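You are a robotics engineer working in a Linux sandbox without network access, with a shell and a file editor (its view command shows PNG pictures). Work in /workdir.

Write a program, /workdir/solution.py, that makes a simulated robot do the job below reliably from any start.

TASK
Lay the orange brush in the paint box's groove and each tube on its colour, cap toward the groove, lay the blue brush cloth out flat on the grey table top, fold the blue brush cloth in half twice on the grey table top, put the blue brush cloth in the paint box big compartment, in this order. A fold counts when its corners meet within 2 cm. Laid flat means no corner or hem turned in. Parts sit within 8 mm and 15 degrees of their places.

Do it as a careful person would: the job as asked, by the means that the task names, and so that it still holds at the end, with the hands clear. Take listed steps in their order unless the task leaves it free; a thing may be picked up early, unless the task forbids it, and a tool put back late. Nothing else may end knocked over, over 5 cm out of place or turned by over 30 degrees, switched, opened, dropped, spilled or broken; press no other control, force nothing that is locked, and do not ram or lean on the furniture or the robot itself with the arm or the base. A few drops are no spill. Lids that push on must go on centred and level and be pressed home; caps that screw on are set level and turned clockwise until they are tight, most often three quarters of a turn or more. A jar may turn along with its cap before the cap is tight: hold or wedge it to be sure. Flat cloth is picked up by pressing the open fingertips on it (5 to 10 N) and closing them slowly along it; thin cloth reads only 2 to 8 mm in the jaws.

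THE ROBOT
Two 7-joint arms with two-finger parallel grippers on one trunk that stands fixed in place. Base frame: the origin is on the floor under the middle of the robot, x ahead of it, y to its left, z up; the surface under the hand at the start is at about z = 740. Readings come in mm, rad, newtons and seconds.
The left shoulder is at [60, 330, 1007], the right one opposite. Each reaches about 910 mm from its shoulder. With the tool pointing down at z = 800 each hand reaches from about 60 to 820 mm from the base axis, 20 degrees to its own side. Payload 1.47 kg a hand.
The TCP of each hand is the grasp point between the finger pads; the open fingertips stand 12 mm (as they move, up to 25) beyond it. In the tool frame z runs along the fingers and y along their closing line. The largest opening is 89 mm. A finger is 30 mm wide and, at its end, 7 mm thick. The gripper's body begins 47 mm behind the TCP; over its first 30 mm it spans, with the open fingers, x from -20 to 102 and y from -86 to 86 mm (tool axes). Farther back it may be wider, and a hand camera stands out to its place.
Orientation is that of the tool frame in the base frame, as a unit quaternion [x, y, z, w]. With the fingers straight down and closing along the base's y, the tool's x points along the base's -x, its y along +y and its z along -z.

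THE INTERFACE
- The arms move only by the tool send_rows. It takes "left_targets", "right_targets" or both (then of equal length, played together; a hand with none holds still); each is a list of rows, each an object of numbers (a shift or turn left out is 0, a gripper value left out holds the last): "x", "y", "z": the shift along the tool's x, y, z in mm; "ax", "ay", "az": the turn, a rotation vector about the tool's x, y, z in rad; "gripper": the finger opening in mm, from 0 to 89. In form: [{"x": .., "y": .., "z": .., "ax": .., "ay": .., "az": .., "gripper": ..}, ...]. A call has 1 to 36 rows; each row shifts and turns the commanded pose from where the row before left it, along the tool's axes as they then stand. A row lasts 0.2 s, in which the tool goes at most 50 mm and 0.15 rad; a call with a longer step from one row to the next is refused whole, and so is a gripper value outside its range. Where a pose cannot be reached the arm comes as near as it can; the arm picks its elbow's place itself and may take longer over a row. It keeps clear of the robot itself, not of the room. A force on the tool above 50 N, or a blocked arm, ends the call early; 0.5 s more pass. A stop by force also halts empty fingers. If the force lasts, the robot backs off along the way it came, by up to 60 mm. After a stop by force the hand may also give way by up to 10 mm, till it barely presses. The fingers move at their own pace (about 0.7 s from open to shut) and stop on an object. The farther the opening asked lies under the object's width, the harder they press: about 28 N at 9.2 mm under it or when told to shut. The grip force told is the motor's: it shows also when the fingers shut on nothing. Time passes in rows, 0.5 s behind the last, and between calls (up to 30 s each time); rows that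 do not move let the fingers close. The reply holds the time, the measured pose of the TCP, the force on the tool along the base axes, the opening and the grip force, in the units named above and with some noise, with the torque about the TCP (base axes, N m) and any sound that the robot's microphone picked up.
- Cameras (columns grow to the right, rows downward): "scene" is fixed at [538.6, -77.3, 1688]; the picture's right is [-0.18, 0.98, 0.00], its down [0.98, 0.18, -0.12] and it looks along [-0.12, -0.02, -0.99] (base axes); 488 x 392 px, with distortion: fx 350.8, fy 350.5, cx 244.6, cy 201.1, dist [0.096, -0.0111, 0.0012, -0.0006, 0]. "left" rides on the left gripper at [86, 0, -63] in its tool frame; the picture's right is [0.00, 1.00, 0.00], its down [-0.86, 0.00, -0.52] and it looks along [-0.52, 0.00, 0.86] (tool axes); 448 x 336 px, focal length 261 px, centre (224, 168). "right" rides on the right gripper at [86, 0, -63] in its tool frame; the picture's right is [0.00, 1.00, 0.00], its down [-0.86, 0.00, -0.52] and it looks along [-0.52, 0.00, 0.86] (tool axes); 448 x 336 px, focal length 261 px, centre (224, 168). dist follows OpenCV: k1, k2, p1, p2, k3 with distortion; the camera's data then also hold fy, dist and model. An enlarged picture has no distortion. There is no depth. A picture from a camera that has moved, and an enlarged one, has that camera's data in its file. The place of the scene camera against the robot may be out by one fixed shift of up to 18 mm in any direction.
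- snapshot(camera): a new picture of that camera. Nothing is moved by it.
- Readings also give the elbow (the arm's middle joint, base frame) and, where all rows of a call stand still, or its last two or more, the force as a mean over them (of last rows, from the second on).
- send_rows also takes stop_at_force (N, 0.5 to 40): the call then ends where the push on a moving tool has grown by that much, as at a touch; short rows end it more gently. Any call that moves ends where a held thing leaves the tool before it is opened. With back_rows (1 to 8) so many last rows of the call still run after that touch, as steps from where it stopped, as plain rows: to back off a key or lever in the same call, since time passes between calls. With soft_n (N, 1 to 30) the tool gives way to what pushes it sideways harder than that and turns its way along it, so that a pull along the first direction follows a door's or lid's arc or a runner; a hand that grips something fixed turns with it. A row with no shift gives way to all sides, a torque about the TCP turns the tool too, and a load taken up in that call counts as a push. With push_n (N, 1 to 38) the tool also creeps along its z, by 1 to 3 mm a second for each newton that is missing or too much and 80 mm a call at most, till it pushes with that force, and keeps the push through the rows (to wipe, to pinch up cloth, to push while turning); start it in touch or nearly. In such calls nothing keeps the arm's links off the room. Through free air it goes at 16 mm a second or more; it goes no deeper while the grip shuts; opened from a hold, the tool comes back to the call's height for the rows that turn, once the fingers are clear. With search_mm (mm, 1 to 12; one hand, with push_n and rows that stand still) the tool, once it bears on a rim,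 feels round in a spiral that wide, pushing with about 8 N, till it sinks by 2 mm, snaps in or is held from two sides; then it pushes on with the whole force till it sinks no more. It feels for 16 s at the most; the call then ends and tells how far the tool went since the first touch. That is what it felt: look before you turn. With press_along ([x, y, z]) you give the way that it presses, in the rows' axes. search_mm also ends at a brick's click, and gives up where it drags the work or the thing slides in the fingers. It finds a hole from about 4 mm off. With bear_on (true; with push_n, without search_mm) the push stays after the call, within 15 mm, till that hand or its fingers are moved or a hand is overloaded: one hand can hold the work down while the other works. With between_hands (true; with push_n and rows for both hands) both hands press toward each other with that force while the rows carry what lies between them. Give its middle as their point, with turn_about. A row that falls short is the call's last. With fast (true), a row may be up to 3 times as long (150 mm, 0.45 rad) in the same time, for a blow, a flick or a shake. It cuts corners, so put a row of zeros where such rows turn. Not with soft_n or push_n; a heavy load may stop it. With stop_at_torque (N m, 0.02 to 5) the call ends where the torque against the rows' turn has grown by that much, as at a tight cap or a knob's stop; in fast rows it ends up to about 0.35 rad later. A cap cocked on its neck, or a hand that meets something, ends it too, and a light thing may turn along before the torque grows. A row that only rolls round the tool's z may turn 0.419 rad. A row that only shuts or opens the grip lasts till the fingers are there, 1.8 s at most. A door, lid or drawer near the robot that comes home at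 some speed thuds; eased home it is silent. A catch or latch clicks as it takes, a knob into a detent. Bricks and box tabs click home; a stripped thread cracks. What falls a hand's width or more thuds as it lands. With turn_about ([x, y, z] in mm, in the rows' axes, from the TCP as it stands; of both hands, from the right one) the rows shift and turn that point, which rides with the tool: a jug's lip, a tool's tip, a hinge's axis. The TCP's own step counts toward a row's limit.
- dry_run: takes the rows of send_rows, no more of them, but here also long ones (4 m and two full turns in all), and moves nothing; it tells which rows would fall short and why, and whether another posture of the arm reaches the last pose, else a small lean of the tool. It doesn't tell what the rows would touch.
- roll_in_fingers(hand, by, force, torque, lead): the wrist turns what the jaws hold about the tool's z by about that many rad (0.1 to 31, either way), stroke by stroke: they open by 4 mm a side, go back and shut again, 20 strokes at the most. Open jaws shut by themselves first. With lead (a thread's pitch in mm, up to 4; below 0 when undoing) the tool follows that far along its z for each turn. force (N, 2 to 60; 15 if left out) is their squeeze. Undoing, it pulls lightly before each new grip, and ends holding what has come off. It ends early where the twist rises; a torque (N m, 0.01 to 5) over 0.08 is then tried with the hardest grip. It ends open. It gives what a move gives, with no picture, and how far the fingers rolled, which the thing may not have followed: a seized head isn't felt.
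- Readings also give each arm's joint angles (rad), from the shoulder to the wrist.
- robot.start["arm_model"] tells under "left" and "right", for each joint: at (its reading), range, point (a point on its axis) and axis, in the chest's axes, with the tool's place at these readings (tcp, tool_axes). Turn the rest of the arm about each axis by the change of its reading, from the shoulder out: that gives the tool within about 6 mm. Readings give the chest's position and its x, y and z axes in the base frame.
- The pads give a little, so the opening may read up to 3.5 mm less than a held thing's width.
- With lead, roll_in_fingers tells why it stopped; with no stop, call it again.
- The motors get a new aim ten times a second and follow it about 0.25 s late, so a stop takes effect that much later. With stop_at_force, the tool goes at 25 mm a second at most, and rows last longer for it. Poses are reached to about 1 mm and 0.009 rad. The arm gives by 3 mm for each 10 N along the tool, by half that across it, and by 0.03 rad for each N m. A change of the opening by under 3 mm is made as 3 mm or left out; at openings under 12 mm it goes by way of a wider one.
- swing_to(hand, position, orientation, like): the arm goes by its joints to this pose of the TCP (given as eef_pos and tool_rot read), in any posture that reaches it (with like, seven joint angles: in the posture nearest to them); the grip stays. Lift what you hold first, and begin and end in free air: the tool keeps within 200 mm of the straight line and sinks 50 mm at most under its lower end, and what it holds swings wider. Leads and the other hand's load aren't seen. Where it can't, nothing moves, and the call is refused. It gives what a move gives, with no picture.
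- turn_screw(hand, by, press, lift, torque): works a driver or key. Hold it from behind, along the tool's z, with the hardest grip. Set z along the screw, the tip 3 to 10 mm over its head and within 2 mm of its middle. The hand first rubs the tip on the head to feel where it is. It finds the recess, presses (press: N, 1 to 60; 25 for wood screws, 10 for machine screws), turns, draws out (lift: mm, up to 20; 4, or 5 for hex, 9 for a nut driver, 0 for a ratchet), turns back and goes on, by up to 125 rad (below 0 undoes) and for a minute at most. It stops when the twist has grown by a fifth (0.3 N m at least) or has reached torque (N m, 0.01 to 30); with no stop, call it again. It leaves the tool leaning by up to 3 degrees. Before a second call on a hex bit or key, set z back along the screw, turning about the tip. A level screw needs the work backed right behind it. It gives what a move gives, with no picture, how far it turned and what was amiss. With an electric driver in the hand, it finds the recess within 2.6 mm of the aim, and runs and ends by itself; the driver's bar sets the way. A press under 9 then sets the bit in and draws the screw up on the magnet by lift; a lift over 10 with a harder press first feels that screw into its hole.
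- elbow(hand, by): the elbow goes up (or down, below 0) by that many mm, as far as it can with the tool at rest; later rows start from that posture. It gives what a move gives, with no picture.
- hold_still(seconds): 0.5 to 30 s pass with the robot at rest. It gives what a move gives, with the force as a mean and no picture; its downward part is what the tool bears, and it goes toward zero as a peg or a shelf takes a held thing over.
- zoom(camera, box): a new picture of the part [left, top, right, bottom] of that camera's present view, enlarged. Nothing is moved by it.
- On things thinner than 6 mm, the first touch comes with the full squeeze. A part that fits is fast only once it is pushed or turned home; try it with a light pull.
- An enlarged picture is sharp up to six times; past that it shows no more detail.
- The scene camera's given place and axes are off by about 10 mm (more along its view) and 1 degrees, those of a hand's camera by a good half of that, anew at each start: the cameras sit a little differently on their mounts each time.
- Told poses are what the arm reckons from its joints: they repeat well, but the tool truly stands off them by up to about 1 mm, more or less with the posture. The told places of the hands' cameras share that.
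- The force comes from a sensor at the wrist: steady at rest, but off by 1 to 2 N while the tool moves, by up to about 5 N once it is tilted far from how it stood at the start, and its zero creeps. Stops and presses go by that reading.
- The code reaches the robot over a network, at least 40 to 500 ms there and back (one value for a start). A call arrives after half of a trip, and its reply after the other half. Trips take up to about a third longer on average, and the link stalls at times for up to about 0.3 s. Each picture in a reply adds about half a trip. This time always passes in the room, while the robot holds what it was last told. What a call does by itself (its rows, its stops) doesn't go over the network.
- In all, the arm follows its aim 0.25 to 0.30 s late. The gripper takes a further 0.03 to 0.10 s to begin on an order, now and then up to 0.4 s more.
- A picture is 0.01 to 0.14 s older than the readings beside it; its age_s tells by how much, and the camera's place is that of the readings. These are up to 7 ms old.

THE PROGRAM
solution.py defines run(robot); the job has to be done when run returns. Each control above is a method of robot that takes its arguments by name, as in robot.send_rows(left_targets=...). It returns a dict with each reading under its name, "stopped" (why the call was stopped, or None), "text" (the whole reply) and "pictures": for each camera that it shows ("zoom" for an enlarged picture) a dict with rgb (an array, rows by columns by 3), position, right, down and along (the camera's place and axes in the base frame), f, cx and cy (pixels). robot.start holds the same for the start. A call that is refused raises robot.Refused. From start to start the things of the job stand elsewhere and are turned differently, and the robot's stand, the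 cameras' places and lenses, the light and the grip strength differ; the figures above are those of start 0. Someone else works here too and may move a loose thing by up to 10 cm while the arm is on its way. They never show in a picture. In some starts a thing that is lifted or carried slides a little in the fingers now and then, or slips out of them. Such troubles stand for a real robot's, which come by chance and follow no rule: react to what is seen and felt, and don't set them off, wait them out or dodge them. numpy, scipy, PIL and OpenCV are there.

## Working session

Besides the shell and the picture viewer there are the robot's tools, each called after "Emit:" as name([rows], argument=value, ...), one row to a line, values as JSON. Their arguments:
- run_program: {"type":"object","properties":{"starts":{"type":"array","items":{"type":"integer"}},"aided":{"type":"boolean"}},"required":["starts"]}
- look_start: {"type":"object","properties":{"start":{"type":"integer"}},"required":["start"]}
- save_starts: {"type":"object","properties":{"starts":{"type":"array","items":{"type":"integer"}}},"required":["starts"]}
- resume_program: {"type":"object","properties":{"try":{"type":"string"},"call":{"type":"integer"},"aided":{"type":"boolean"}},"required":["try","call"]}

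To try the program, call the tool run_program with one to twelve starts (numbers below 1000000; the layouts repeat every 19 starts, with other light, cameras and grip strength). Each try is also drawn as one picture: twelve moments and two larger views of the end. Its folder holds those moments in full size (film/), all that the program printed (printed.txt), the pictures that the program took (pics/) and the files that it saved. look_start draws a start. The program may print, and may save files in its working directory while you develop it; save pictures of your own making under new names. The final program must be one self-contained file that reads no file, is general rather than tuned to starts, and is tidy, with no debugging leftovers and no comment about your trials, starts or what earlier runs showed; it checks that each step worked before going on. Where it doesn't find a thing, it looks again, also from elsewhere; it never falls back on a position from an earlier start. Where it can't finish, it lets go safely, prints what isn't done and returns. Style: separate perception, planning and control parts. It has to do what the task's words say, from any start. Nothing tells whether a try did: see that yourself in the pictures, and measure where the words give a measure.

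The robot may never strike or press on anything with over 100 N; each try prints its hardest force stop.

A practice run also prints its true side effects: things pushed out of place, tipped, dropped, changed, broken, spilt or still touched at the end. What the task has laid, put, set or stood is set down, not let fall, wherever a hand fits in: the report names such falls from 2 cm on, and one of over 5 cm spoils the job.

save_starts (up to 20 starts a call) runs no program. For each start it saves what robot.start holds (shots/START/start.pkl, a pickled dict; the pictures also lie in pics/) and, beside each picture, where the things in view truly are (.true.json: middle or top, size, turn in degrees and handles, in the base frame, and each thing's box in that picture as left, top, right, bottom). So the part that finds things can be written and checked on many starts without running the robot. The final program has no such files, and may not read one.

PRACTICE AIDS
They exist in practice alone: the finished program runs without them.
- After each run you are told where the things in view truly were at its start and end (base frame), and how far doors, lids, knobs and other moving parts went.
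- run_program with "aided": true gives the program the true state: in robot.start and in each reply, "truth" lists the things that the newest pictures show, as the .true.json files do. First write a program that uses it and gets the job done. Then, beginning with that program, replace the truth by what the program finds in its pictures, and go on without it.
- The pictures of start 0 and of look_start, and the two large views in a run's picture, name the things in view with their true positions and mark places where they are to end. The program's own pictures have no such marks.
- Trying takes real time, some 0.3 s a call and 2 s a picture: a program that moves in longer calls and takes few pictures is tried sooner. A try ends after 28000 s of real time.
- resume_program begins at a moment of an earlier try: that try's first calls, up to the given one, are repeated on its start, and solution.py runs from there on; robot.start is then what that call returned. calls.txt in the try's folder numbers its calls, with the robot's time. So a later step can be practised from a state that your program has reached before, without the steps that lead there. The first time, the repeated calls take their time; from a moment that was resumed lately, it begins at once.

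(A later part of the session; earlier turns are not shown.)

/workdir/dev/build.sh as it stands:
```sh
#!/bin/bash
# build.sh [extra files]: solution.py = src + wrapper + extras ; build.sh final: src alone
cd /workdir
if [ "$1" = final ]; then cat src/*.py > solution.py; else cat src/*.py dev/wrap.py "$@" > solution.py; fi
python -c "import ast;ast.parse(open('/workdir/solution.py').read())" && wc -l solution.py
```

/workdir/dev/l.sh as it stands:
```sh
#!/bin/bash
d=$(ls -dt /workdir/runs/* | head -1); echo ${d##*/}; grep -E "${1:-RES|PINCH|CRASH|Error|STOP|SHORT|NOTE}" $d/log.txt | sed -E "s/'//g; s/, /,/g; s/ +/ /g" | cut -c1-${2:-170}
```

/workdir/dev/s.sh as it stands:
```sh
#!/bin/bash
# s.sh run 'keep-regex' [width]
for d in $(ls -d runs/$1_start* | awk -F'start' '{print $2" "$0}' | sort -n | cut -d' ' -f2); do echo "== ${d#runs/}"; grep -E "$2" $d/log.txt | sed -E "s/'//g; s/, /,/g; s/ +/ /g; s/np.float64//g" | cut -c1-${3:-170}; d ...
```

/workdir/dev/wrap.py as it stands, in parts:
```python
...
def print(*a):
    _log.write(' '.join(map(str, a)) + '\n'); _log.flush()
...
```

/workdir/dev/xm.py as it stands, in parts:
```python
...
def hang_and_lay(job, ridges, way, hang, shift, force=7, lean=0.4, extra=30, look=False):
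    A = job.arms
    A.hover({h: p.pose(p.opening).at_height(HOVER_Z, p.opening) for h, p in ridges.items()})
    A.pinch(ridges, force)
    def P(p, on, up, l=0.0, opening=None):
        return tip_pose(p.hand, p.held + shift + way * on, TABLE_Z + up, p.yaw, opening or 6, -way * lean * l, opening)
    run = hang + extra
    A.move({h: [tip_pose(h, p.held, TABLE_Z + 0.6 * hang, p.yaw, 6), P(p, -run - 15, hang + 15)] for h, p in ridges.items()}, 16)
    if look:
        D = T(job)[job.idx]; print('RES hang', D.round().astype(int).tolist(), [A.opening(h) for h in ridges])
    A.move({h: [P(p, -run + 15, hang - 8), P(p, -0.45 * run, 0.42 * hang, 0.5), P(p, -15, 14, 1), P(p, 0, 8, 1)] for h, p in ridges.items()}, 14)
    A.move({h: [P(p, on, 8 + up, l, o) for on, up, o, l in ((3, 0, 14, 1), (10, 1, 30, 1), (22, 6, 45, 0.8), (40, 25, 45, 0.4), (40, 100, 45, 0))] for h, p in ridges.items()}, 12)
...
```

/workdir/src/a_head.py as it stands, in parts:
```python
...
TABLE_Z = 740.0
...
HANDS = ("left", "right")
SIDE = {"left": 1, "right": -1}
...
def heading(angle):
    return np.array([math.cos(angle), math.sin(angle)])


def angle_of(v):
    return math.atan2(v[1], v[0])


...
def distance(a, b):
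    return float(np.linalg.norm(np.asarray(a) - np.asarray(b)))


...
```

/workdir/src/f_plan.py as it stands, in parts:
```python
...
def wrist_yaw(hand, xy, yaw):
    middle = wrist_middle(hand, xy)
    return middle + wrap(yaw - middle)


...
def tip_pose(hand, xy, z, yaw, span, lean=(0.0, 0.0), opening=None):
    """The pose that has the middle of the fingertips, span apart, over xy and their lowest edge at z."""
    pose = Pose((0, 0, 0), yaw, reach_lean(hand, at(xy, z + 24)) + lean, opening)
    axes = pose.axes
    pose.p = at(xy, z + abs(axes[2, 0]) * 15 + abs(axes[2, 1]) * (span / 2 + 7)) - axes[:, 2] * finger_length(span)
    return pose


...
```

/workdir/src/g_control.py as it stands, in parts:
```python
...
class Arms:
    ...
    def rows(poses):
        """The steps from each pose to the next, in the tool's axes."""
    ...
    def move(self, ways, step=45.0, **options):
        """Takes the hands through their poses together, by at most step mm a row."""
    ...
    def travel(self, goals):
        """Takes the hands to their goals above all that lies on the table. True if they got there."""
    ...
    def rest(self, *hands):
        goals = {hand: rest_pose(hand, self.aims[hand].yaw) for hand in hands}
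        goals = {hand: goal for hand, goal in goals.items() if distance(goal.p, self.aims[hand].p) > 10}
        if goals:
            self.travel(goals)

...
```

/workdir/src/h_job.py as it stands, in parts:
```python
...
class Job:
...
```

Emit:
run_program(starts=[1,2,4,5,6,7,9,10,12,13,14,15], aided=true)

```text
start 1: the program ran to its end; ended at 104 s after 45 calls; force stops 0; side effects: none; picture: runs/023_start1/film.png
truly, at the start (base frame, mm): white small tube middle [548.0, 246.0, 754.0], turned -90.0 degrees; yellow small tube middle [444.0, 114.0, 754.0], turned 90.0 degrees; red small tube middle [548.0, 114.0, 754.0], turned 90.0 degrees; green small tube middle [444.0, 246.0, 754.0], turned -90.0 degrees; blue small tube middle [496.0, 114.0, 754.0], turned 90.0 degrees; black small tube middle [496.0, 246.0, 754.0], turned -90.0 degrees; orange brush middle [589.0, 180.0, 752.0], turned -90.0 degrees; blue brush cloth middle [754.0, 210.0, 745.0], its own corners [[567.0, 351.0, 741.0], [580.0, 63.0, 752.0], [932.0, 63.0, 741.0], [928.0, 365.0, 741.0]], 100% lying open; grey table top top [572.0, -270.0, 740.0], turned 90.0 degrees; paint box big compartment top [512.0, 180.0, 746.0], turned -90.0 degrees; canvas key middle [441.0, 419.0, 759.0], turned -180.0 degrees; canvas key middle [493.0, 419.0, 759.0], turned -180.0 degrees; canvas key middle [389.0, 419.0, 759.0], turned -180.0 degrees; key rest middle [415.0, 455.0, 748.0], turned -90.0 degrees; canvas key middle [337.0, 419.0, 759.0], turned -180.0 degrees; canvas key middle [441.0, 499.0, 759.0], turned 180.0 degrees
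truly, at the end (base frame, mm): white small tube middle [548.0, 246.0, 754.0], turned -90.0 degrees; yellow small tube middle [444.0, 114.0, 754.0], turned 90.0 degrees; red small tube middle [548.0, 114.0, 754.0], turned 90.0 degrees; green small tube middle [444.0, 246.0, 754.0], turned -90.0 degrees; blue small tube middle [496.0, 114.0, 754.0], turned 90.0 degrees; black small tube middle [496.0, 246.0, 754.0], turned -90.0 degrees; orange brush middle [589.0, 180.0, 752.0], turned -90.0 degrees; blue brush cloth middle [477.0, -208.0, 748.0], its own corners [[388.0, -267.0, 741.0], [392.0, -278.0, 747.0], [392.0, -279.0, 743.0], [408.0, -280.0, 741.0]], 26% lying open; grey table top top [572.0, -270.0, 740.0], turned 90.0 degrees; paint box big compartment top [512.0, 180.0, 746.0], turned -90.0 degrees; canvas key middle [337.0, 499.0, 759.0], turned 180.0 degrees; canvas key middle [389.0, 499.0, 759.0], turned 180.0 degrees; canvas key middle [441.0, 499.0, 759.0], turned 180.0 degrees; canvas key middle [337.0, 419.0, 759.0], turned -180.0 degrees; canvas key middle [389.0, 419.0, 759.0], turned -180.0 degrees; key rest middle [415.0, 455.0, 748.0], turned -90.0 degrees

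start 2: the program ran to its end; ended at 105 s after 43 calls; force stops 0; side effects: none; picture: runs/023_start2/film.png
truly, at the start (base frame, mm): white small tube middle [548.0, 246.0, 754.0], turned -90.0 degrees; yellow small tube middle [444.0, 114.0, 754.0], turned 90.0 degrees; red small tube middle [548.0, 114.0, 754.0], turned 90.0 degrees; green small tube middle [444.0, 246.0, 754.0], turned -90.0 degrees; blue small tube middle [496.0, 114.0, 754.0], turned 90.0 degrees; black small tube middle [496.0, 246.0, 754.0], turned -90.0 degrees; orange brush middle [589.0, 180.0, 752.0], turned -90.0 degrees; blue brush cloth middle [725.0, 129.0, 746.0], its own corners [[531.0, 264.0, 764.0], [553.0, -23.0, 741.0], [915.0, -2.0, 741.0], [882.0, 299.0, 741.0]], 100% lying open; grey table top top [573.0, -270.0, 740.0], turned 90.0 degrees; paint box big compartment top [512.0, 180.0, 746.0], turned -90.0 degrees; canvas key middle [389.0, 419.0, 759.0], turned -180.0 degrees; canvas key middle [441.0, 419.0, 759.0], turned -180.0 degrees; canvas key middle [337.0, 419.0, 759.0], turned -180.0 degrees; canvas key middle [493.0, 419.0, 759.0], turned -180.0 degrees; key rest middle [415.0, 455.0, 748.0], turned -90.0 degrees; canvas key middle [389.0, 499.0, 759.0], turned 180.0 degrees
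truly, at the end (base frame, mm): white small tube middle [548.0, 246.0, 754.0], turned -90.0 degrees; yellow small tube middle [444.0, 114.0, 754.0], turned 90.0 degrees; red small tube middle [548.0, 114.0, 754.0], turned 90.0 degrees; green small tube middle [444.0, 246.0, 754.0], turned -90.0 degrees; blue small tube middle [496.0, 114.0, 754.0], turned 90.0 degrees; black small tube middle [496.0, 246.0, 754.0], turned -90.0 degrees; orange brush middle [589.0, 180.0, 752.0], turned -90.0 degrees; blue brush cloth middle [479.0, -196.0, 747.0], its own corners [[375.0, -244.0, 741.0], [410.0, -271.0, 748.0], [404.0, -269.0, 743.0], [389.0, -259.0, 748.0]], 26% lying open; grey table top top [573.0, -270.0, 740.0], turned 90.0 degrees; paint box big compartment top [512.0, 180.0, 746.0], turned -90.0 degrees; canvas key middle [337.0, 499.0, 759.0], turned 180.0 degrees; canvas key middle [389.0, 499.0, 759.0], turned 180.0 degrees; canvas key middle [441.0, 499.0, 759.0], turned 180.0 degrees; canvas key middle [337.0, 419.0, 759.0], turned -180.0 degrees; canvas key middle [389.0, 419.0, 759.0], turned -180.0 degrees; key rest middle [415.0, 455.0, 748.0], turned -90.0 degrees

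start 4: the program ran to its end; ended at 96 s after 44 calls; force stops 0; side effects: none; picture: runs/023_start4/film.png
truly, at the start (base frame, mm): white small tube middle [548.0, 246.0, 754.0], turned -90.0 degrees; yellow small tube middle [444.0, 114.0, 754.0], turned 90.0 degrees; red small tube middle [548.0, 115.0, 754.0], turned 90.0 degrees; green small tube middle [444.0, 246.0, 754.0], turned -90.0 degrees; blue small tube middle [496.0, 114.0, 754.0], turned 90.0 degrees; black small tube middle [496.0, 246.0, 754.0], turned -90.0 degrees; blue brush cloth middle [736.0, 174.0, 746.0], its own corners [[571.0, 346.0, 761.0], [543.0, 53.0, 766.0], [896.0, 6.0, 741.0], [926.0, 307.0, 741.0]], 100% lying open; grey table top top [573.0, -270.0, 740.0], turned 90.0 degrees; paint box big compartment top [512.0, 180.0, 746.0], turned -90.0 degrees; canvas key middle [493.0, 419.0, 759.0], turned -180.0 degrees; canvas key middle [441.0, 419.0, 759.0], turned -180.0 degrees; paint box middle [438.0, 180.0, 753.0], turned -90.0 degrees; canvas key middle [493.0, 499.0, 759.0], turned -180.0 degrees; key rest middle [415.0, 455.0, 748.0], turned -90.0 degrees; canvas key middle [441.0, 499.0, 759.0], turned -180.0 degrees; canvas key middle [337.0, 419.0, 759.0], turned -180.0 degrees
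truly, at the end (base frame, mm): white small tube middle [548.0, 246.0, 754.0], turned -90.0 degrees; yellow small tube middle [444.0, 114.0, 754.0], turned 90.0 degrees; red small tube middle [548.0, 115.0, 754.0], turned 90.0 degrees; green small tube middle [444.0, 246.0, 754.0], turned -90.0 degrees; blue small tube middle [496.0, 114.0, 754.0], turned 90.0 degrees; black small tube middle [496.0, 246.0, 754.0], turned -90.0 degrees; orange brush middle [589.0, 181.0, 752.0], turned -90.0 degrees; blue brush cloth middle [471.0, -211.0, 747.0], its own corners [[376.0, -264.0, 741.0], [387.0, -274.0, 746.0], [388.0, -278.0, 743.0], [392.0, -279.0, 742.0]], 27% lying open; grey table top top [573.0, -270.0, 740.0], turned 90.0 degrees; paint box big compartment top [512.0, 180.0, 746.0], turned -90.0 degrees; canvas key middle [441.0, 499.0, 759.0], turned -180.0 degrees; canvas key middle [337.0, 419.0, 759.0], turned -180.0 degrees; canvas key middle [389.0, 419.0, 759.0], turned -180.0 degrees; key rest middle [415.0, 455.0, 748.0], turned -90.0 degrees; canvas key middle [493.0, 499.0, 759.0], turned -180.0 degrees; canvas key middle [441.0, 419.0, 759.0], turned -180.0 degrees

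start 5: the program ran to its end; ended at 98 s after 43 calls; force stops 0; side effects: none; picture: runs/023_start5/film.png
truly, at the start (base frame, mm): white small tube middle [548.0, 246.0, 754.0], turned -90.0 degrees; yellow small tube middle [444.0, 114.0, 754.0], turned 90.0 degrees; red small tube middle [548.0, 114.0, 754.0], turned 90.0 degrees; green small tube middle [444.0, 246.0, 754.0], turned -90.0 degrees; blue small tube middle [496.0, 114.0, 754.0], turned 90.0 degrees; black small tube middle [496.0, 246.0, 754.0], turned -90.0 degrees; orange brush middle [589.0, 180.0, 752.0], turned -90.0 degrees; blue brush cloth middle [746.0, 185.0, 745.0], its own corners [[542.0, 306.0, 762.0], [589.0, 16.0, 757.0], [943.0, 65.0, 741.0], [894.0, 364.0, 741.0]], 100% lying open; grey table top top [572.0, -270.0, 740.0], turned 90.0 degrees; paint box big compartment top [512.0, 180.0, 746.0], turned -90.0 degrees; canvas key middle [389.0, 419.0, 759.0], turned -180.0 degrees; paint box middle [438.0, 180.0, 753.0], turned -90.0 degrees; canvas key middle [337.0, 419.0, 759.0], turned -180.0 degrees; canvas key middle [441.0, 419.0, 759.0], turned -180.0 degrees; canvas key middle [493.0, 419.0, 759.0], turned -180.0 degrees; key rest middle [415.0, 455.0, 748.0], turned -90.0 degrees
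truly, at the end (base frame, mm): white small tube middle [548.0, 246.0, 754.0], turned -90.0 degrees; yellow small tube middle [444.0, 114.0, 754.0], turned 90.0 degrees; red small tube middle [548.0, 114.0, 754.0], turned 90.0 degrees; green small tube middle [444.0, 246.0, 754.0], turned -90.0 degrees; blue small tube middle [496.0, 114.0, 754.0], turned 90.0 degrees; black small tube middle [496.0, 246.0, 754.0], turned -90.0 degrees; orange brush middle [589.0, 180.0, 752.0], turned -90.0 degrees; blue brush cloth middle [479.0, -199.0, 748.0], its own corners [[392.0, -231.0, 741.0], [394.0, -261.0, 767.0], [405.0, -293.0, 741.0], [403.0, -236.0, 741.0]], 29% lying open; grey table top top [572.0, -270.0, 740.0], turned 90.0 degrees; paint box big compartment top [512.0, 180.0, 746.0], turned -90.0 degrees; canvas key middle [337.0, 499.0, 759.0], turned 180.0 degrees; canvas key middle [389.0, 499.0, 759.0], turned 180.0 degrees; canvas key middle [441.0, 499.0, 759.0], turned 180.0 degrees; canvas key middle [337.0, 419.0, 759.0], turned -180.0 degrees; canvas key middle [389.0, 419.0, 759.0], turned -180.0 degrees; key rest middle [415.0, 455.0, 748.0], turned -90.0 degrees

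start 6: the program ran to its end; ended at 92 s after 42 calls; force stops 0; side effects: none; picture: runs/023_start6/film.png
truly, at the start (base frame, mm): white small tube middle [548.0, 246.0, 754.0], turned -90.0 degrees; yellow small tube middle [444.0, 114.0, 754.0], turned 90.0 degrees; red small tube middle [548.0, 115.0, 754.0], turned 90.0 degrees; green small tube middle [444.0, 246.0, 754.0], turned -90.0 degrees; blue small tube middle [496.0, 114.0, 754.0], turned 90.0 degrees; black small tube middle [496.0, 246.0, 754.0], turned -90.0 degrees; blue brush cloth middle [738.0, 120.0, 745.0], its own corners [[575.0, 291.0, 748.0], [542.0, 3.0, 741.0], [900.0, -44.0, 741.0], [925.0, 257.0, 741.0]], 100% lying open; grey table top top [573.0, -270.0, 740.0], turned 90.0 degrees; paint box big compartment top [512.0, 180.0, 746.0], turned -90.0 degrees; canvas key middle [441.0, 419.0, 759.0], turned -180.0 degrees; canvas key middle [389.0, 419.0, 759.0], turned -180.0 degrees; canvas key middle [493.0, 419.0, 759.0], turned -180.0 degrees; canvas key middle [337.0, 419.0, 759.0], turned -180.0 degrees; key rest middle [415.0, 455.0, 748.0], turned -90.0 degrees; canvas key middle [441.0, 499.0, 759.0], turned -180.0 degrees; canvas key middle [389.0, 499.0, 759.0], turned -180.0 degrees
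truly, at the end (base frame, mm): white small tube middle [548.0, 246.0, 754.0], turned -90.0 degrees; yellow small tube middle [444.0, 114.0, 754.0], turned 90.0 degrees; red small tube middle [548.0, 115.0, 754.0], turned 90.0 degrees; green small tube middle [444.0, 246.0, 754.0], turned -90.0 degrees; blue small tube middle [496.0, 114.0, 754.0], turned 90.0 degrees; black small tube middle [496.0, 246.0, 754.0], turned -90.0 degrees; orange brush middle [589.0, 181.0, 752.0], turned -90.0 degrees; blue brush cloth middle [493.0, -224.0, 757.0], its own corners [[411.0, -207.0, 742.0], [428.0, -289.0, 741.0], [443.0, -331.0, 741.0], [517.0, -161.0, 741.0]], 27% lying open; grey table top top [573.0, -270.0, 740.0], turned 90.0 degrees; paint box big compartment top [512.0, 180.0, 746.0], turned -90.0 degrees; canvas key middle [337.0, 499.0, 759.0], turned -180.0 degrees; canvas key middle [389.0, 499.0, 759.0], turned -180.0 degrees; canvas key middle [441.0, 499.0, 759.0], turned -180.0 degrees; canvas key middle [337.0, 419.0, 759.0], turned -180.0 degrees; canvas key middle [389.0, 419.0, 759.0], turned -180.0 degrees; key rest middle [415.0, 455.0, 748.0], turned -90.0 degrees

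start 7: the program ran to its end; ended at 122 s after 42 calls; force stops 0; side effects: none; picture: runs/023_start7/film.png
truly, at the start (base frame, mm): white small tube middle [548.0, 246.0, 754.0], turned -90.0 degrees; yellow small tube middle [444.0, 114.0, 754.0], turned 90.0 degrees; red small tube middle [548.0, 114.0, 754.0], turned 90.0 degrees; green small tube middle [444.0, 246.0, 754.0], turned -90.0 degrees; blue small tube middle [496.0, 114.0, 754.0], turned 90.0 degrees; black small tube middle [496.0, 246.0, 754.0], turned -90.0 degrees; orange brush middle [589.0, 180.0, 752.0], turned -90.0 degrees; blue brush cloth middle [762.0, 202.0, 745.0], its own corners [[553.0, 308.0, 766.0], [617.0, 20.0, 754.0], [949.0, 104.0, 762.0], [902.0, 383.0, 741.0]], 98% lying open; grey table top top [572.0, -270.0, 740.0], turned 90.0 degrees; paint box big compartment top [512.0, 180.0, 746.0], turned -90.0 degrees; paint box middle [438.0, 180.0, 753.0], turned -90.0 degrees; canvas key middle [389.0, 419.0, 759.0], turned -180.0 degrees; canvas key middle [441.0, 419.0, 759.0], turned -180.0 degrees; canvas key middle [337.0, 419.0, 759.0], turned -180.0 degrees; canvas key middle [493.0, 419.0, 759.0], turned -180.0 degrees; key rest middle [415.0, 455.0, 748.0], turned -90.0 degrees
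truly, at the end (base frame, mm): white small tube middle [548.0, 246.0, 754.0], turned -90.0 degrees; yellow small tube middle [444.0, 114.0, 754.0], turned 90.0 degrees; red small tube middle [548.0, 114.0, 754.0], turned 90.0 degrees; green small tube middle [444.0, 246.0, 754.0], turned -90.0 degrees; blue small tube middle [496.0, 114.0, 754.0], turned 90.0 degrees; black small tube middle [496.0, 246.0, 754.0], turned -90.0 degrees; orange brush middle [589.0, 180.0, 752.0], turned -90.0 degrees; blue brush cloth middle [490.0, -192.0, 749.0], its own corners [[403.0, -194.0, 742.0], [417.0, -255.0, 751.0], [425.0, -284.0, 741.0], [386.0, -199.0, 741.0]], 25% lying open; grey table top top [572.0, -270.0, 740.0], turned 90.0 degrees; paint box big compartment top [512.0, 180.0, 746.0], turned -90.0 degrees; canvas key middle [337.0, 499.0, 759.0], turned 180.0 degrees; canvas key middle [389.0, 499.0, 759.0], turned 180.0 degrees; canvas key middle [441.0, 499.0, 759.0], turned 180.0 degrees; canvas key middle [337.0, 419.0, 759.0], turned -180.0 degrees; canvas key middle [389.0, 419.0, 759.0], turned -180.0 degrees; key rest middle [415.0, 455.0, 748.0], turned -90.0 degrees

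start 9: the program ran to its end; ended at 102 s after 42 calls; force stops 0; side effects: none; picture: runs/023_start9/film.png
truly, at the start (base frame, mm): white small tube middle [548.0, 246.0, 754.0], turned -90.0 degrees; yellow small tube middle [444.0, 114.0, 754.0], turned 90.0 degrees; red small tube middle [548.0, 114.0, 754.0], turned 90.0 degrees; green small tube middle [444.0, 246.0, 754.0], turned -90.0 degrees; blue small tube middle [496.0, 114.0, 754.0], turned 90.0 degrees; black small tube middle [496.0, 246.0, 754.0], turned -90.0 degrees; blue brush cloth middle [726.0, 150.0, 746.0], its own corners [[528.0, 278.0, 756.0], [560.0, -7.0, 741.0], [920.0, 25.0, 741.0], [879.0, 324.0, 741.0]], 100% lying open; grey table top top [573.0, -270.0, 740.0], turned 90.0 degrees; paint box big compartment top [512.0, 180.0, 746.0], turned -90.0 degrees; canvas key middle [493.0, 419.0, 759.0], turned -180.0 degrees; canvas key middle [441.0, 419.0, 759.0], turned -180.0 degrees; paint box middle [438.0, 180.0, 753.0], turned -90.0 degrees; canvas key middle [389.0, 419.0, 759.0], turned -180.0 degrees; key rest middle [415.0, 455.0, 748.0], turned -90.0 degrees; canvas key middle [493.0, 499.0, 759.0], turned 180.0 degrees; canvas key middle [441.0, 499.0, 759.0], turned 180.0 degrees
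truly, at the end (base frame, mm): white small tube middle [548.0, 246.0, 754.0], turned -90.0 degrees; yellow small tube middle [444.0, 114.0, 754.0], turned 90.0 degrees; red small tube middle [548.0, 114.0, 754.0], turned 90.0 degrees; green small tube middle [444.0, 246.0, 754.0], turned -90.0 degrees; blue small tube middle [496.0, 114.0, 754.0], turned 90.0 degrees; black small tube middle [496.0, 246.0, 754.0], turned -90.0 degrees; orange brush middle [589.0, 180.0, 752.0], turned -90.0 degrees; blue brush cloth middle [472.0, -206.0, 754.0], its own corners [[387.0, -235.0, 741.0], [393.0, -270.0, 741.0], [401.0, -291.0, 741.0], [406.0, -109.0, 747.0]], 26% lying open; grey table top top [573.0, -270.0, 740.0], turned 90.0 degrees; paint box big compartment top [512.0, 180.0, 746.0], turned -90.0 degrees; canvas key middle [337.0, 499.0, 759.0], turned 180.0 degrees; canvas key middle [389.0, 499.0, 759.0], turned 180.0 degrees; canvas key middle [441.0, 499.0, 759.0], turned 180.0 degrees; canvas key middle [337.0, 419.0, 759.0], turned -180.0 degrees; canvas key middle [389.0, 419.0, 759.0], turned -180.0 degrees; key rest middle [415.0, 455.0, 748.0], turned -90.0 degrees

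start 10: the program ran to its end; ended at 103 s after 45 calls; force stops 0; side effects: none; picture: runs/023_start10/film.png
truly, at the start (base frame, mm): white small tube middle [548.0, 246.0, 754.0], turned -90.0 degrees; yellow small tube middle [444.0, 114.0, 754.0], turned 90.0 degrees; red small tube middle [548.0, 115.0, 754.0], turned 90.0 degrees; green small tube middle [444.0, 246.0, 754.0], turned -90.0 degrees; blue small tube middle [496.0, 114.0, 754.0], turned 90.0 degrees; black small tube middle [496.0, 246.0, 754.0], turned -90.0 degrees; orange brush middle [589.0, 181.0, 752.0], turned -90.0 degrees; blue brush cloth middle [764.0, 137.0, 744.0], its own corners [[617.0, 311.0, 760.0], [573.0, 25.0, 748.0], [930.0, -21.0, 741.0], [922.0, 274.0, 741.0]], 94% lying open; grey table top top [573.0, -270.0, 740.0], turned 90.0 degrees; paint box big compartment top [512.0, 180.0, 746.0], turned -90.0 degrees; canvas key middle [493.0, 419.0, 759.0], turned -180.0 degrees; canvas key middle [493.0, 499.0, 759.0], turned -180.0 degrees; canvas key middle [389.0, 419.0, 759.0], turned -180.0 degrees; key rest middle [415.0, 455.0, 748.0], turned -90.0 degrees; paint box middle [438.0, 180.0, 753.0], turned -90.0 degrees; canvas key middle [337.0, 419.0, 759.0], turned -180.0 degrees
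truly, at the end (base frame, mm): white small tube middle [548.0, 246.0, 754.0], turned -90.0 degrees; yellow small tube middle [444.0, 114.0, 754.0], turned 90.0 degrees; red small tube middle [548.0, 115.0, 754.0], turned 90.0 degrees; green small tube middle [444.0, 246.0, 754.0], turned -90.0 degrees; blue small tube middle [496.0, 114.0, 754.0], turned 90.0 degrees; black small tube middle [496.0, 246.0, 754.0], turned -90.0 degrees; orange brush middle [589.0, 181.0, 752.0], turned -90.0 degrees; blue brush cloth middle [487.0, -206.0, 752.0], its own corners [[401.0, -255.0, 741.0], [401.0, -279.0, 741.0], [421.0, -302.0, 741.0], [406.0, -262.0, 741.0]], 26% lying open; grey table top top [573.0, -270.0, 740.0], turned 90.0 degrees; paint box big compartment top [512.0, 180.0, 746.0], turned -90.0 degrees; canvas key middle [337.0, 499.0, 759.0], turned -180.0 degrees; canvas key middle [337.0, 419.0, 759.0], turned -180.0 degrees; canvas key middle [389.0, 419.0, 759.0], turned -180.0 degrees; key rest middle [415.0, 455.0, 748.0], turned -90.0 degrees; canvas key middle [493.0, 499.0, 759.0], turned -180.0 degrees; canvas key middle [441.0, 419.0, 759.0], turned -180.0 degrees

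start 12: the program ran to its end; ended at 95 s after 43 calls; force stops 0; side effects: none; picture: runs/023_start12/film.png
truly, at the start (base frame, mm): white small tube middle [548.0, 246.0, 754.0], turned -90.0 degrees; yellow small tube middle [444.0, 114.0, 754.0], turned 90.0 degrees; red small tube middle [548.0, 115.0, 754.0], turned 90.0 degrees; green small tube middle [444.0, 246.0, 754.0], turned -90.0 degrees; blue small tube middle [496.0, 114.0, 754.0], turned 90.0 degrees; black small tube middle [496.0, 246.0, 754.0], turned -90.0 degrees; blue brush cloth middle [730.0, 127.0, 746.0], its own corners [[560.0, 292.0, 754.0], [538.0, 4.0, 741.0], [897.0, -32.0, 741.0], [912.0, 270.0, 741.0]], 100% lying open; grey table top top [573.0, -270.0, 740.0], turned 90.0 degrees; paint box big compartment top [512.0, 180.0, 746.0], turned -90.0 degrees; canvas key middle [389.0, 419.0, 759.0], turned -180.0 degrees; canvas key middle [337.0, 419.0, 759.0], turned -180.0 degrees; paint box middle [438.0, 180.0, 753.0], turned -90.0 degrees; canvas key middle [441.0, 419.0, 759.0], turned -180.0 degrees; canvas key middle [493.0, 419.0, 759.0], turned -180.0 degrees; key rest middle [415.0, 455.0, 748.0], turned -90.0 degrees; canvas key middle [389.0, 499.0, 759.0], turned -180.0 degrees
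truly, at the end (base frame, mm): white small tube middle [548.0, 246.0, 754.0], turned -90.0 degrees; yellow small tube middle [444.0, 114.0, 754.0], turned 90.0 degrees; red small tube middle [548.0, 115.0, 754.0], turned 90.0 degrees; green small tube middle [444.0, 246.0, 754.0], turned -90.0 degrees; blue small tube middle [496.0, 114.0, 754.0], turned 90.0 degrees; black small tube middle [496.0, 246.0, 754.0], turned -90.0 degrees; orange brush middle [589.0, 181.0, 752.0], turned -90.0 degrees; blue brush cloth middle [497.0, -209.0, 751.0], its own corners [[417.0, -230.0, 741.0], [437.0, -288.0, 753.0], [435.0, -288.0, 741.0], [434.0, -230.0, 741.0]], 26% lying open; grey table top top [573.0, -270.0, 740.0], turned 90.0 degrees; paint box big compartment top [512.0, 180.0, 746.0], turned -90.0 degrees; canvas key middle [337.0, 499.0, 759.0], turned -180.0 degrees; canvas key middle [389.0, 499.0, 759.0], turned -180.0 degrees; canvas key middle [441.0, 499.0, 759.0], turned -180.0 degrees; canvas key middle [337.0, 419.0, 759.0], turned -180.0 degrees; canvas key middle [389.0, 419.0, 759.0], turned -180.0 degrees; key rest middle [415.0, 455.0, 748.0], turned -90.0 degrees

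start 13: the program ran to its end; ended at 89 s after 42 calls; force stops 0; side effects: none; picture: runs/023_start13/film.png
truly, at the start (base frame, mm): white small tube middle [548.0, 246.0, 754.0], turned -90.0 degrees; yellow small tube middle [444.0, 114.0, 754.0], turned 90.0 degrees; red small tube middle [548.0, 114.0, 754.0], turned 90.0 degrees; green small tube middle [444.0, 246.0, 754.0], turned -90.0 degrees; blue small tube middle [496.0, 114.0, 754.0], turned 90.0 degrees; black small tube middle [496.0, 246.0, 754.0], turned -90.0 degrees; blue brush cloth middle [715.0, 198.0, 747.0], its own corners [[534.0, 343.0, 739.0], [535.0, 58.0, 749.0], [889.0, 47.0, 741.0], [892.0, 349.0, 741.0]], 100% lying open; grey table top top [573.0, -270.0, 740.0], turned 90.0 degrees; paint box big compartment top [512.0, 180.0, 746.0], turned -90.0 degrees; paint box middle [438.0, 180.0, 753.0], turned -90.0 degrees; canvas key middle [389.0, 419.0, 759.0], turned -180.0 degrees; canvas key middle [337.0, 419.0, 759.0], turned -180.0 degrees; canvas key middle [441.0, 419.0, 759.0], turned -180.0 degrees; canvas key middle [493.0, 419.0, 759.0], turned -180.0 degrees; key rest middle [415.0, 455.0, 748.0], turned -90.0 degrees; canvas key middle [389.0, 499.0, 759.0], turned 180.0 degrees
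truly, at the end (base frame, mm): white small tube middle [548.0, 246.0, 754.0], turned -90.0 degrees; yellow small tube middle [444.0, 114.0, 754.0], turned 90.0 degrees; red small tube middle [548.0, 114.0, 754.0], turned 90.0 degrees; green small tube middle [444.0, 246.0, 754.0], turned -90.0 degrees; blue small tube middle [496.0, 114.0, 754.0], turned 90.0 degrees; black small tube middle [496.0, 246.0, 754.0], turned -90.0 degrees; orange brush middle [589.0, 180.0, 752.0], turned -90.0 degrees; blue brush cloth middle [516.0, -212.0, 754.0], its own corners [[467.0, -191.0, 742.0], [457.0, -301.0, 744.0], [463.0, -301.0, 741.0], [472.0, -192.0, 741.0]], 25% lying open; grey table top top [573.0, -270.0, 740.0], turned 90.0 degrees; paint box big compartment top [512.0, 180.0, 746.0], turned -90.0 degrees; canvas key middle [337.0, 499.0, 759.0], turned 180.0 degrees; canvas key middle [389.0, 499.0, 759.0], turned 180.0 degrees; canvas key middle [441.0, 499.0, 759.0], turned 180.0 degrees; canvas key middle [337.0, 419.0, 759.0], turned -180.0 degrees; canvas key middle [389.0, 419.0, 759.0], turned -180.0 degrees; key rest middle [415.0, 455.0, 748.0], turned -90.0 degrees

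start 14: the program ran to its end; ended at 113 s after 44 calls; force stops 0; side effects: none; picture: runs/023_start14/film.png
truly, at the start (base frame, mm): white small tube middle [548.0, 246.0, 754.0], turned -90.0 degrees; yellow small tube middle [444.0, 114.0, 754.0], turned 90.0 degrees; red small tube middle [548.0, 115.0, 754.0], turned 90.0 degrees; green small tube middle [444.0, 246.0, 754.0], turned -90.0 degrees; blue small tube middle [496.0, 114.0, 754.0], turned 90.0 degrees; black small tube middle [496.0, 246.0, 754.0], turned -90.0 degrees; blue brush cloth middle [734.0, 163.0, 746.0], its own corners [[571.0, 338.0, 769.0], [539.0, 44.0, 770.0], [892.0, -7.0, 741.0], [924.0, 294.0, 741.0]], 100% lying open; grey table top top [573.0, -270.0, 740.0], turned 90.0 degrees; paint box big compartment top [512.0, 180.0, 746.0], turned -90.0 degrees; paint box middle [438.0, 180.0, 753.0], turned -90.0 degrees; canvas key middle [389.0, 419.0, 759.0], turned -180.0 degrees; canvas key middle [441.0, 419.0, 759.0], turned -180.0 degrees; canvas key middle [337.0, 419.0, 759.0], turned -180.0 degrees; canvas key middle [493.0, 419.0, 759.0], turned -180.0 degrees; key rest middle [415.0, 455.0, 748.0], turned -90.0 degrees; canvas key middle [389.0, 499.0, 759.0], turned -180.0 degrees
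truly, at the end (base frame, mm): white small tube middle [548.0, 246.0, 754.0], turned -90.0 degrees; yellow small tube middle [444.0, 114.0, 754.0], turned 90.0 degrees; red small tube middle [548.0, 115.0, 754.0], turned 90.0 degrees; green small tube middle [444.0, 246.0, 754.0], turned -90.0 degrees; blue small tube middle [496.0, 114.0, 754.0], turned 90.0 degrees; black small tube middle [496.0, 246.0, 754.0], turned -90.0 degrees; orange brush middle [589.0, 181.0, 752.0], turned -90.0 degrees; blue brush cloth middle [504.0, -207.0, 749.0], its own corners [[412.0, -257.0, 741.0], [425.0, -291.0, 751.0], [438.0, -289.0, 741.0], [430.0, -273.0, 749.0]], 27% lying open; grey table top top [573.0, -270.0, 740.0], turned 90.0 degrees; paint box big compartment top [512.0, 180.0, 746.0], turned -90.0 degrees; canvas key middle [337.0, 499.0, 759.0], turned -180.0 degrees; canvas key middle [389.0, 499.0, 759.0], turned -180.0 degrees; canvas key middle [441.0, 499.0, 759.0], turned -180.0 degrees; canvas key middle [337.0, 419.0, 759.0], turned -180.0 degrees; canvas key middle [389.0, 419.0, 759.0], turned -180.0 degrees; key rest middle [415.0, 455.0, 748.0], turned -90.0 degrees

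start 15: the program ran to its end; ended at 94 s after 42 calls; force stops 0; side effects: none; picture: runs/023_start15/film.png
truly, at the start (base frame, mm): white small tube middle [548.0, 246.0, 754.0], turned -90.0 degrees; yellow small tube middle [444.0, 114.0, 754.0], turned 90.0 degrees; red small tube middle [548.0, 114.0, 754.0], turned 90.0 degrees; green small tube middle [444.0, 246.0, 754.0], turned -90.0 degrees; blue small tube middle [496.0, 114.0, 754.0], turned 90.0 degrees; black small tube middle [496.0, 246.0, 754.0], turned -90.0 degrees; orange brush middle [589.0, 180.0, 752.0], turned -90.0 degrees; blue brush cloth middle [751.0, 107.0, 744.0], its own corners [[572.0, 260.0, 750.0], [567.0, -32.0, 741.0], [931.0, -40.0, 741.0], [923.0, 263.0, 741.0]], 100% lying open; grey table top top [572.0, -270.0, 740.0], turned 90.0 degrees; paint box big compartment top [512.0, 180.0, 746.0], turned -90.0 degrees; paint box middle [438.0, 180.0, 753.0], turned -90.0 degrees; canvas key middle [441.0, 419.0, 759.0], turned -180.0 degrees; canvas key middle [493.0, 419.0, 759.0], turned -180.0 degrees; canvas key middle [389.0, 419.0, 759.0], turned -180.0 degrees; key rest middle [415.0, 455.0, 748.0], turned -90.0 degrees; canvas key middle [441.0, 499.0, 759.0], turned 180.0 degrees
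truly, at the end (base frame, mm): white small tube middle [548.0, 246.0, 754.0], turned -90.0 degrees; yellow small tube middle [444.0, 114.0, 754.0], turned 90.0 degrees; red small tube middle [548.0, 114.0, 754.0], turned 90.0 degrees; green small tube middle [444.0, 246.0, 754.0], turned -90.0 degrees; blue small tube middle [496.0, 114.0, 754.0], turned 90.0 degrees; black small tube middle [496.0, 246.0, 754.0], turned -90.0 degrees; orange brush middle [589.0, 180.0, 752.0], turned -90.0 degrees; blue brush cloth middle [512.0, -213.0, 753.0], its own corners [[484.0, -109.0, 741.0], [351.0, -312.0, 741.0], [637.0, -265.0, 741.0], [622.0, -226.0, 741.0]], 42% lying open; grey table top top [572.0, -270.0, 740.0], turned 90.0 degrees; paint box big compartment top [512.0, 180.0, 746.0], turned -90.0 degrees; canvas key middle [337.0, 499.0, 759.0], turned 180.0 degrees; canvas key middle [389.0, 499.0, 759.0], turned 180.0 degrees; canvas key middle [441.0, 499.0, 759.0], turned 180.0 degrees; canvas key middle [337.0, 419.0, 759.0], turned -180.0 degrees; canvas key middle [389.0, 419.0, 759.0], turned -180.0 degrees; key rest middle [415.0, 455.0, 748.0], turned -90.0 degrees
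```

```bash
cd /workdir && dev/s.sh 023 'RES f|PINCH|CRASH' | tr '\n' ' ' | sed 's/== /\n/g; s/PINCH//g; s/RES//g' ; python dev/cv.py 023 'right_see_cloth-overview*' 0 4 125 175 1.0
```

```text
023_start1  left 1 2.6  right 1 2.6  f1 (18,40,7) 9,-3,-2 4,0,-2 at [390,-300,743]  right 2 3.2  f2 (90,50,7) -4,11,-6 16,-2,-6 0,-1,-4 max 24 at [392,-278,747] 
023_start2  left 1 2.5  right 1 2.5  f1 (18,60,7) 44,-6,0 1,-1,-1 at [392,-300,742]  right 2 3.9  f2 (90,89,7) -35,27,-7 -21,12,0 -6,2,-5 max 45 at [410,-271,748] 
023_start4  left 1 2.4  right 1 2.4  f1 (30,40,7) 3,-5,-2 2,-3,-2 at [390,-299,743]  right 2 3.2  f2 (90,50,15) -11,10,-5 5,-5,-4 1,-4,-3 max 22 at [387,-274,746] 
023_start5  left 1 2.3  right 1 2.3  f1 (30,60,7) 11,-7,-2 2,0,-2 at [396,-301,743]  right 2 3.2  f2 (90,89,15) -2,30,-26 9,25,-26 11,-32,-26 max 63 at [394,-261,767] 
023_start6  left 1 1.9  right 1 2.3  f1 (45,40,7) 29,-9,0 14,-6,-1 at [398,-302,742]  right 2 1.9  f2 (90,50,28) -17,82,1 89,128,0 15,-42,0 max 185 at [428,-289,741] 
023_start7  left 1 2.3  right 1 3.1  f1 (45,60,7) -4,-25,-10 10,-18,-2 at [408,-303,743]  right 2 87.9  f2 (90,89,28) -14,61,-9 -31,56,-10 8,-29,-10 max 94 at [417,-255,751] 
023_start9  left 1 2.1  right 1 2.5  f1 (60,50,7) 15,-1,-2 6,4,-2 at [392,-304,743]  right 2 12.7  f2 (90,70,4) -6,35,0 13,161,6 8,-21,0 max 182 at [393,-270,741] 
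023_start10  left 1 2.2  right 1 2.2  f1 (18,50,7) 11,-3,-2 3,0,-2 at [391,-300,743]  right 2 4.1  f2 (120,70,10) 0,24,0 5,17,0 20,-23,0 max 51 at [401,-279,741] 
023_start12  left 1 2.6  right 1 2.6  f1 (30,50,7) 14,-1,-2 2,3,-2 at [392,-302,743]  right 2 3.5  f2 (140,70,10) -20,58,-12 -3,58,-12 -2,0,-12 max 63 at [437,-288,753] 
023_start13  left 1 2.4  right 1 2.4  f1 (45,50,7) 10,-4,-2 9,-3,-2 at [392,-301,743]  right 2 4.0  f2 (165,70,10) 10,110,-2 15,109,-3 6,0,-3 max 110 at [457,-301,744] 
023_start14  left 1 3.5  right 1 3.5  f1 (30,80,7) 9,-2,-2 3,0,-2 at [413,-302,743]  right 2 11.3  f2 (90,70,10) -13,34,-10 5,18,-2 13,2,-10 max 41 at [425,-291,751] 
023_start15  left 1 0.0  right 1 0.0  f1 (30,30,7) 353,2,0 348,2,0 at [296,-305,741]  right 2 2.4  f2 (90,70,20) 133,203,0 271,86,0 286,47,0 max 290 at [351,-312,741] 
```

View /workdir/v/a.png

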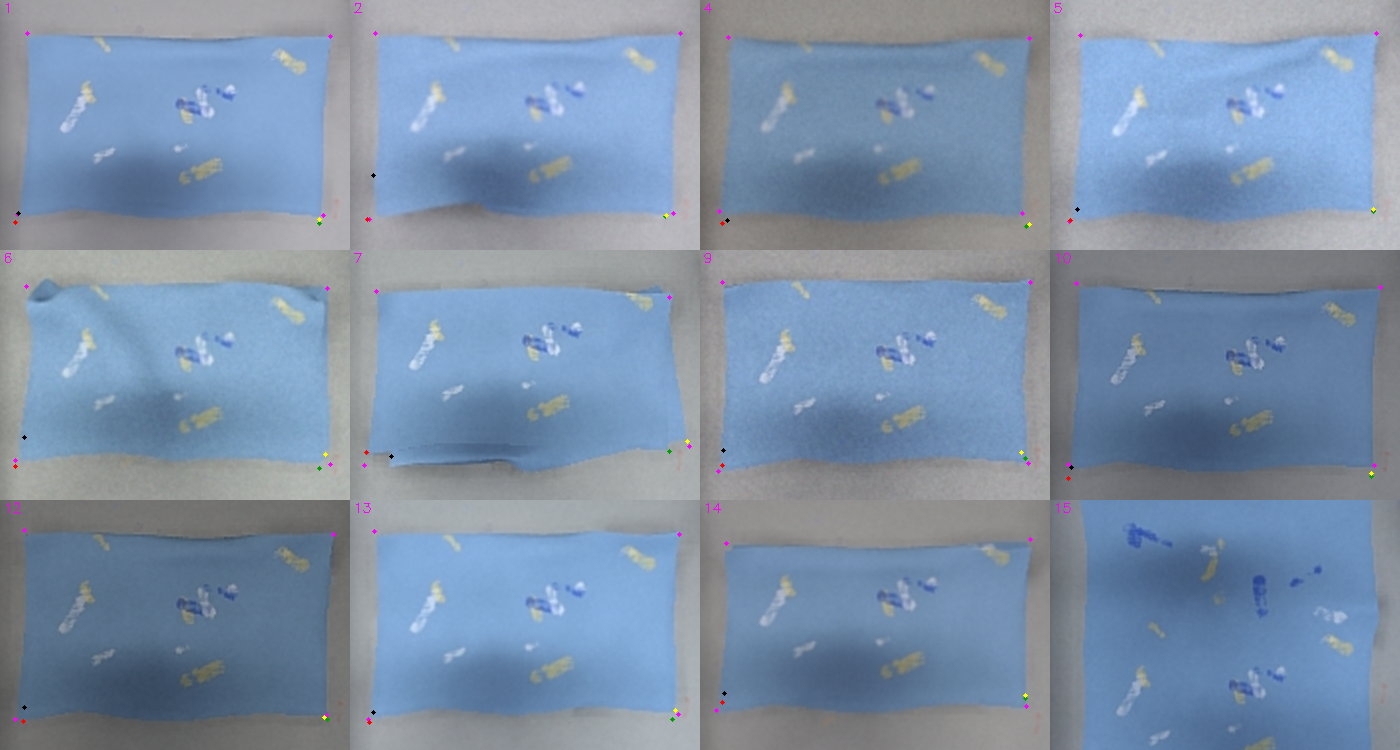

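```bash
cd /workdir && python dev/cv.py 023 'right_see_cloth-overview*' -1 6 125 115 1.0; dev/s.sh 023 'RES hang' | tr '\n' ' ' | sed 's/== /\n/g; s/RES hang//g; s/023_start//g'
```

```text
1  [[354,6,753],[352,-297,752],[353,-297,753],[356,2,758]] [2.6,2.6]  [[390,-306,744],[391,-346,751],[397,-322,744],[408,-303,741]] [3.2] 
2  [[358,4,743],[347,-299,743],[348,-302,743],[371,-8,747]] [2.5,2.8]  [[403,-247,745],[409,-342,752],[404,-318,741],[410,-278,741]] [3.9] 
4  [[346,8,758],[337,-295,752],[356,-300,752],[358,0,755]] [2.4,2.4]  [[386,-318,751],[390,-334,758],[397,-326,746],[399,-315,742]] [3.2] 
5  [[351,2,744],[353,-301,744],[366,-301,743],[362,-16,748]] [2.3,2.3]  [[389,-267,753],[403,-297,747],[402,-277,741],[398,-270,753]] [3.2] 
6  [[292,-20,746],[332,-310,762],[347,-310,769],[364,-12,761]] [1.9,2.3]  [[403,-269,751],[406,-314,745],[435,-329,741],[515,-165,741]] [1.9] 
7  [[340,-1,757],[360,-304,762],[391,-316,769],[403,-25,741]] [2.3,3.1]  [[415,-39,743],[415,-265,743],[423,-290,741],[390,-47,741]] [15.1] 
9  [[363,1,741],[353,-301,749],[359,-294,750],[371,-2,752]] [2.1,2.5]  [[424,-266,742],[392,-310,741],[399,-291,741],[395,-119,741]] [12.7] 
10  [[345,2,748],[352,-300,748],[355,-301,748],[350,-1,755]] [2.2,2.2]  [[403,-297,750],[414,-288,743],[418,-292,741],[412,-296,750]] [4.1] 
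12  [[339,0,748],[344,-302,749],[346,-298,748],[372,-3,756]] [2.6,2.6]  [[425,-244,741],[435,-276,743],[433,-286,741],[438,-242,741]] [3.5] 
13  [[342,3,746],[346,-300,748],[350,-302,751],[356,-3,753]] [2.4,2.4]  [[464,-230,742],[449,-292,741],[455,-296,741],[469,-228,741]] [4.0] 
14  [[361,1,751],[369,-302,751],[376,-301,751],[367,-2,755]] [3.5,3.5]  [[420,-299,752],[438,-292,741],[436,-289,741],[428,-291,750]] [8.7] 
15  [[289,-1,741],[296,-305,741],[644,-303,741],[642,1,741]] [0.0,0.0]  [[485,-109,741],[341,-304,741],[629,-338,755],[627,-292,754]] [2.4] 
```

View /workdir/v/a.png

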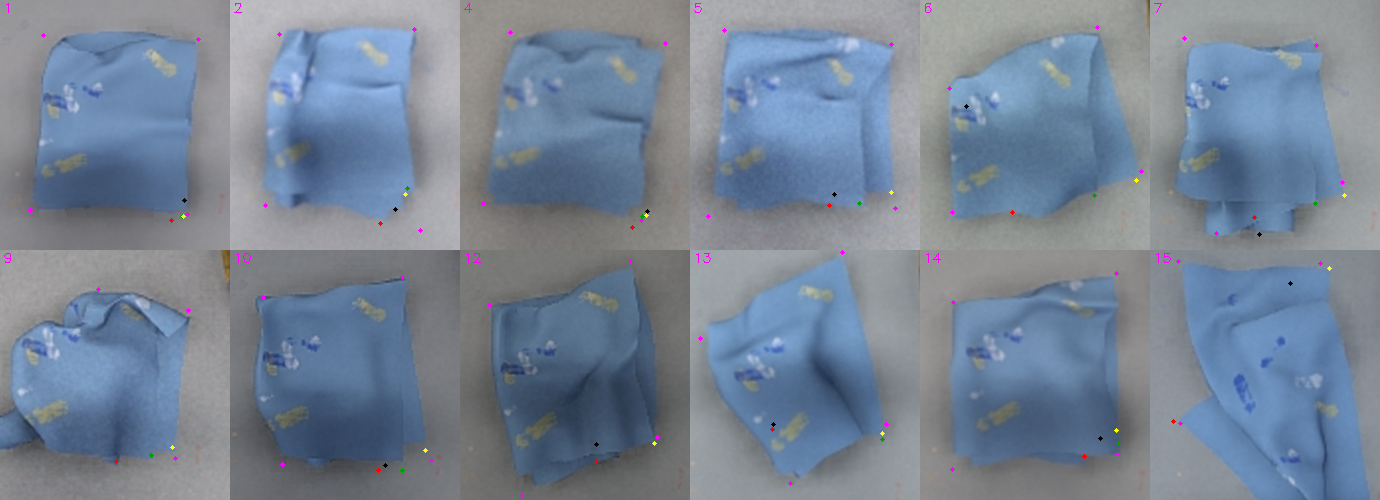

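```bash
cd /workdir && cat > dev/x6.py <<'EOF'
def experiment(robot):
    job = Job(robot); A = job.arms
    for ang, centre in ((90, (480, -150)), (0, (480, -150)), (0, (480, -280)), (0, (480, -60)), (0, (400, -250)), (0, (400, -380)), (45, (480, -150)), (180, (480, -150))):
        d = heading(math.radians(ang)); out = []
        for lean in (0, 0.06, 0.12, 0.2):
            def P(h, gap, z=60):
                xy = np.array(centre) + SIDE[h] * d * gap / 2
                return tip_pose(h, xy, TABLE_Z + z, wrist_yaw(h, xy, angle_of(-SIDE[h] * d)), 50, -SIDE[h] * d * lean, 50)
            if lean == 0:
                A.rest(*HANDS); A.travel({h: P(h, 260, 140) for h in HANDS})
            A.move({h: [P(h, 220)] for h in HANDS})
            paths = {h: [A.aims[h]] + [P(h, g) for g in range(210, 70, -10)] for h in HANDS}
            r = robot.r.dry_run(**{f'{h}_targets': A.rows(p) for h, p in paths.items()})
            print('RES', ang, centre, lean, [round(distance(A.aims[h].p, P(h, 220).p)) for h in HANDS], r['text'][:330].replace('\n', ' '))
EOF
dev/build.sh dev/x6.py
```

```text
1527 solution.py
```

Emit:
run_program(starts=[1], aided=true)

```text
start 1: the program ran to its end; ended at 149 s after 87 calls; force stops 0; side effects: none; picture: runs/024_start1/film.png
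truly, at the start (base frame, mm): white small tube middle [548.0, 246.0, 754.0], turned -90.0 degrees; yellow small tube middle [444.0, 114.0, 754.0], turned 90.0 degrees; red small tube middle [548.0, 114.0, 754.0], turned 90.0 degrees; green small tube middle [444.0, 246.0, 754.0], turned -90.0 degrees; blue small tube middle [496.0, 114.0, 754.0], turned 90.0 degrees; black small tube middle [496.0, 246.0, 754.0], turned -90.0 degrees; orange brush middle [589.0, 180.0, 752.0], turned -90.0 degrees; blue brush cloth middle [754.0, 210.0, 745.0], its own corners [[567.0, 351.0, 741.0], [580.0, 63.0, 752.0], [932.0, 63.0, 741.0], [928.0, 365.0, 741.0]], 100% lying open; grey table top top [572.0, -270.0, 740.0], turned 90.0 degrees; paint box big compartment top [512.0, 180.0, 746.0], turned -90.0 degrees; canvas key middle [441.0, 419.0, 759.0], turned -180.0 degrees; canvas key middle [493.0, 419.0, 759.0], turned -180.0 degrees; canvas key middle [389.0, 419.0, 759.0], turned -180.0 degrees; key rest middle [415.0, 455.0, 748.0], turned -90.0 degrees; canvas key middle [337.0, 419.0, 759.0], turned -180.0 degrees; canvas key middle [441.0, 499.0, 759.0], turned 180.0 degrees
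truly, at the end (base frame, mm): white small tube middle [548.0, 246.0, 754.0], turned -90.0 degrees; yellow small tube middle [444.0, 114.0, 754.0], turned 90.0 degrees; red small tube middle [548.0, 114.0, 754.0], turned 90.0 degrees; green small tube middle [444.0, 246.0, 754.0], turned -90.0 degrees; blue small tube middle [496.0, 114.0, 754.0], turned 90.0 degrees; black small tube middle [496.0, 246.0, 754.0], turned -90.0 degrees; orange brush middle [589.0, 180.0, 752.0], turned -90.0 degrees; blue brush cloth middle [754.0, 210.0, 745.0], its own corners [[567.0, 351.0, 741.0], [580.0, 63.0, 752.0], [932.0, 63.0, 741.0], [928.0, 365.0, 741.0]], 100% lying open; grey table top top [572.0, -270.0, 740.0], turned 90.0 degrees; paint box big compartment top [512.0, 180.0, 746.0], turned -90.0 degrees; paint box middle [438.0, 180.0, 753.0], turned -90.0 degrees
```

```bash
cd /workdir && dev/l.sh 'RES|CRASH|Error' 400 | head -4
```

```text
024_start1
RES 90 (480,-150) 0 [0,0] every row is in reach
RES 90 (480,-150) 0.06 [0,0] every row is in reach
RES 90 (480,-150) 0.12 [0,0] every row is in reach
```

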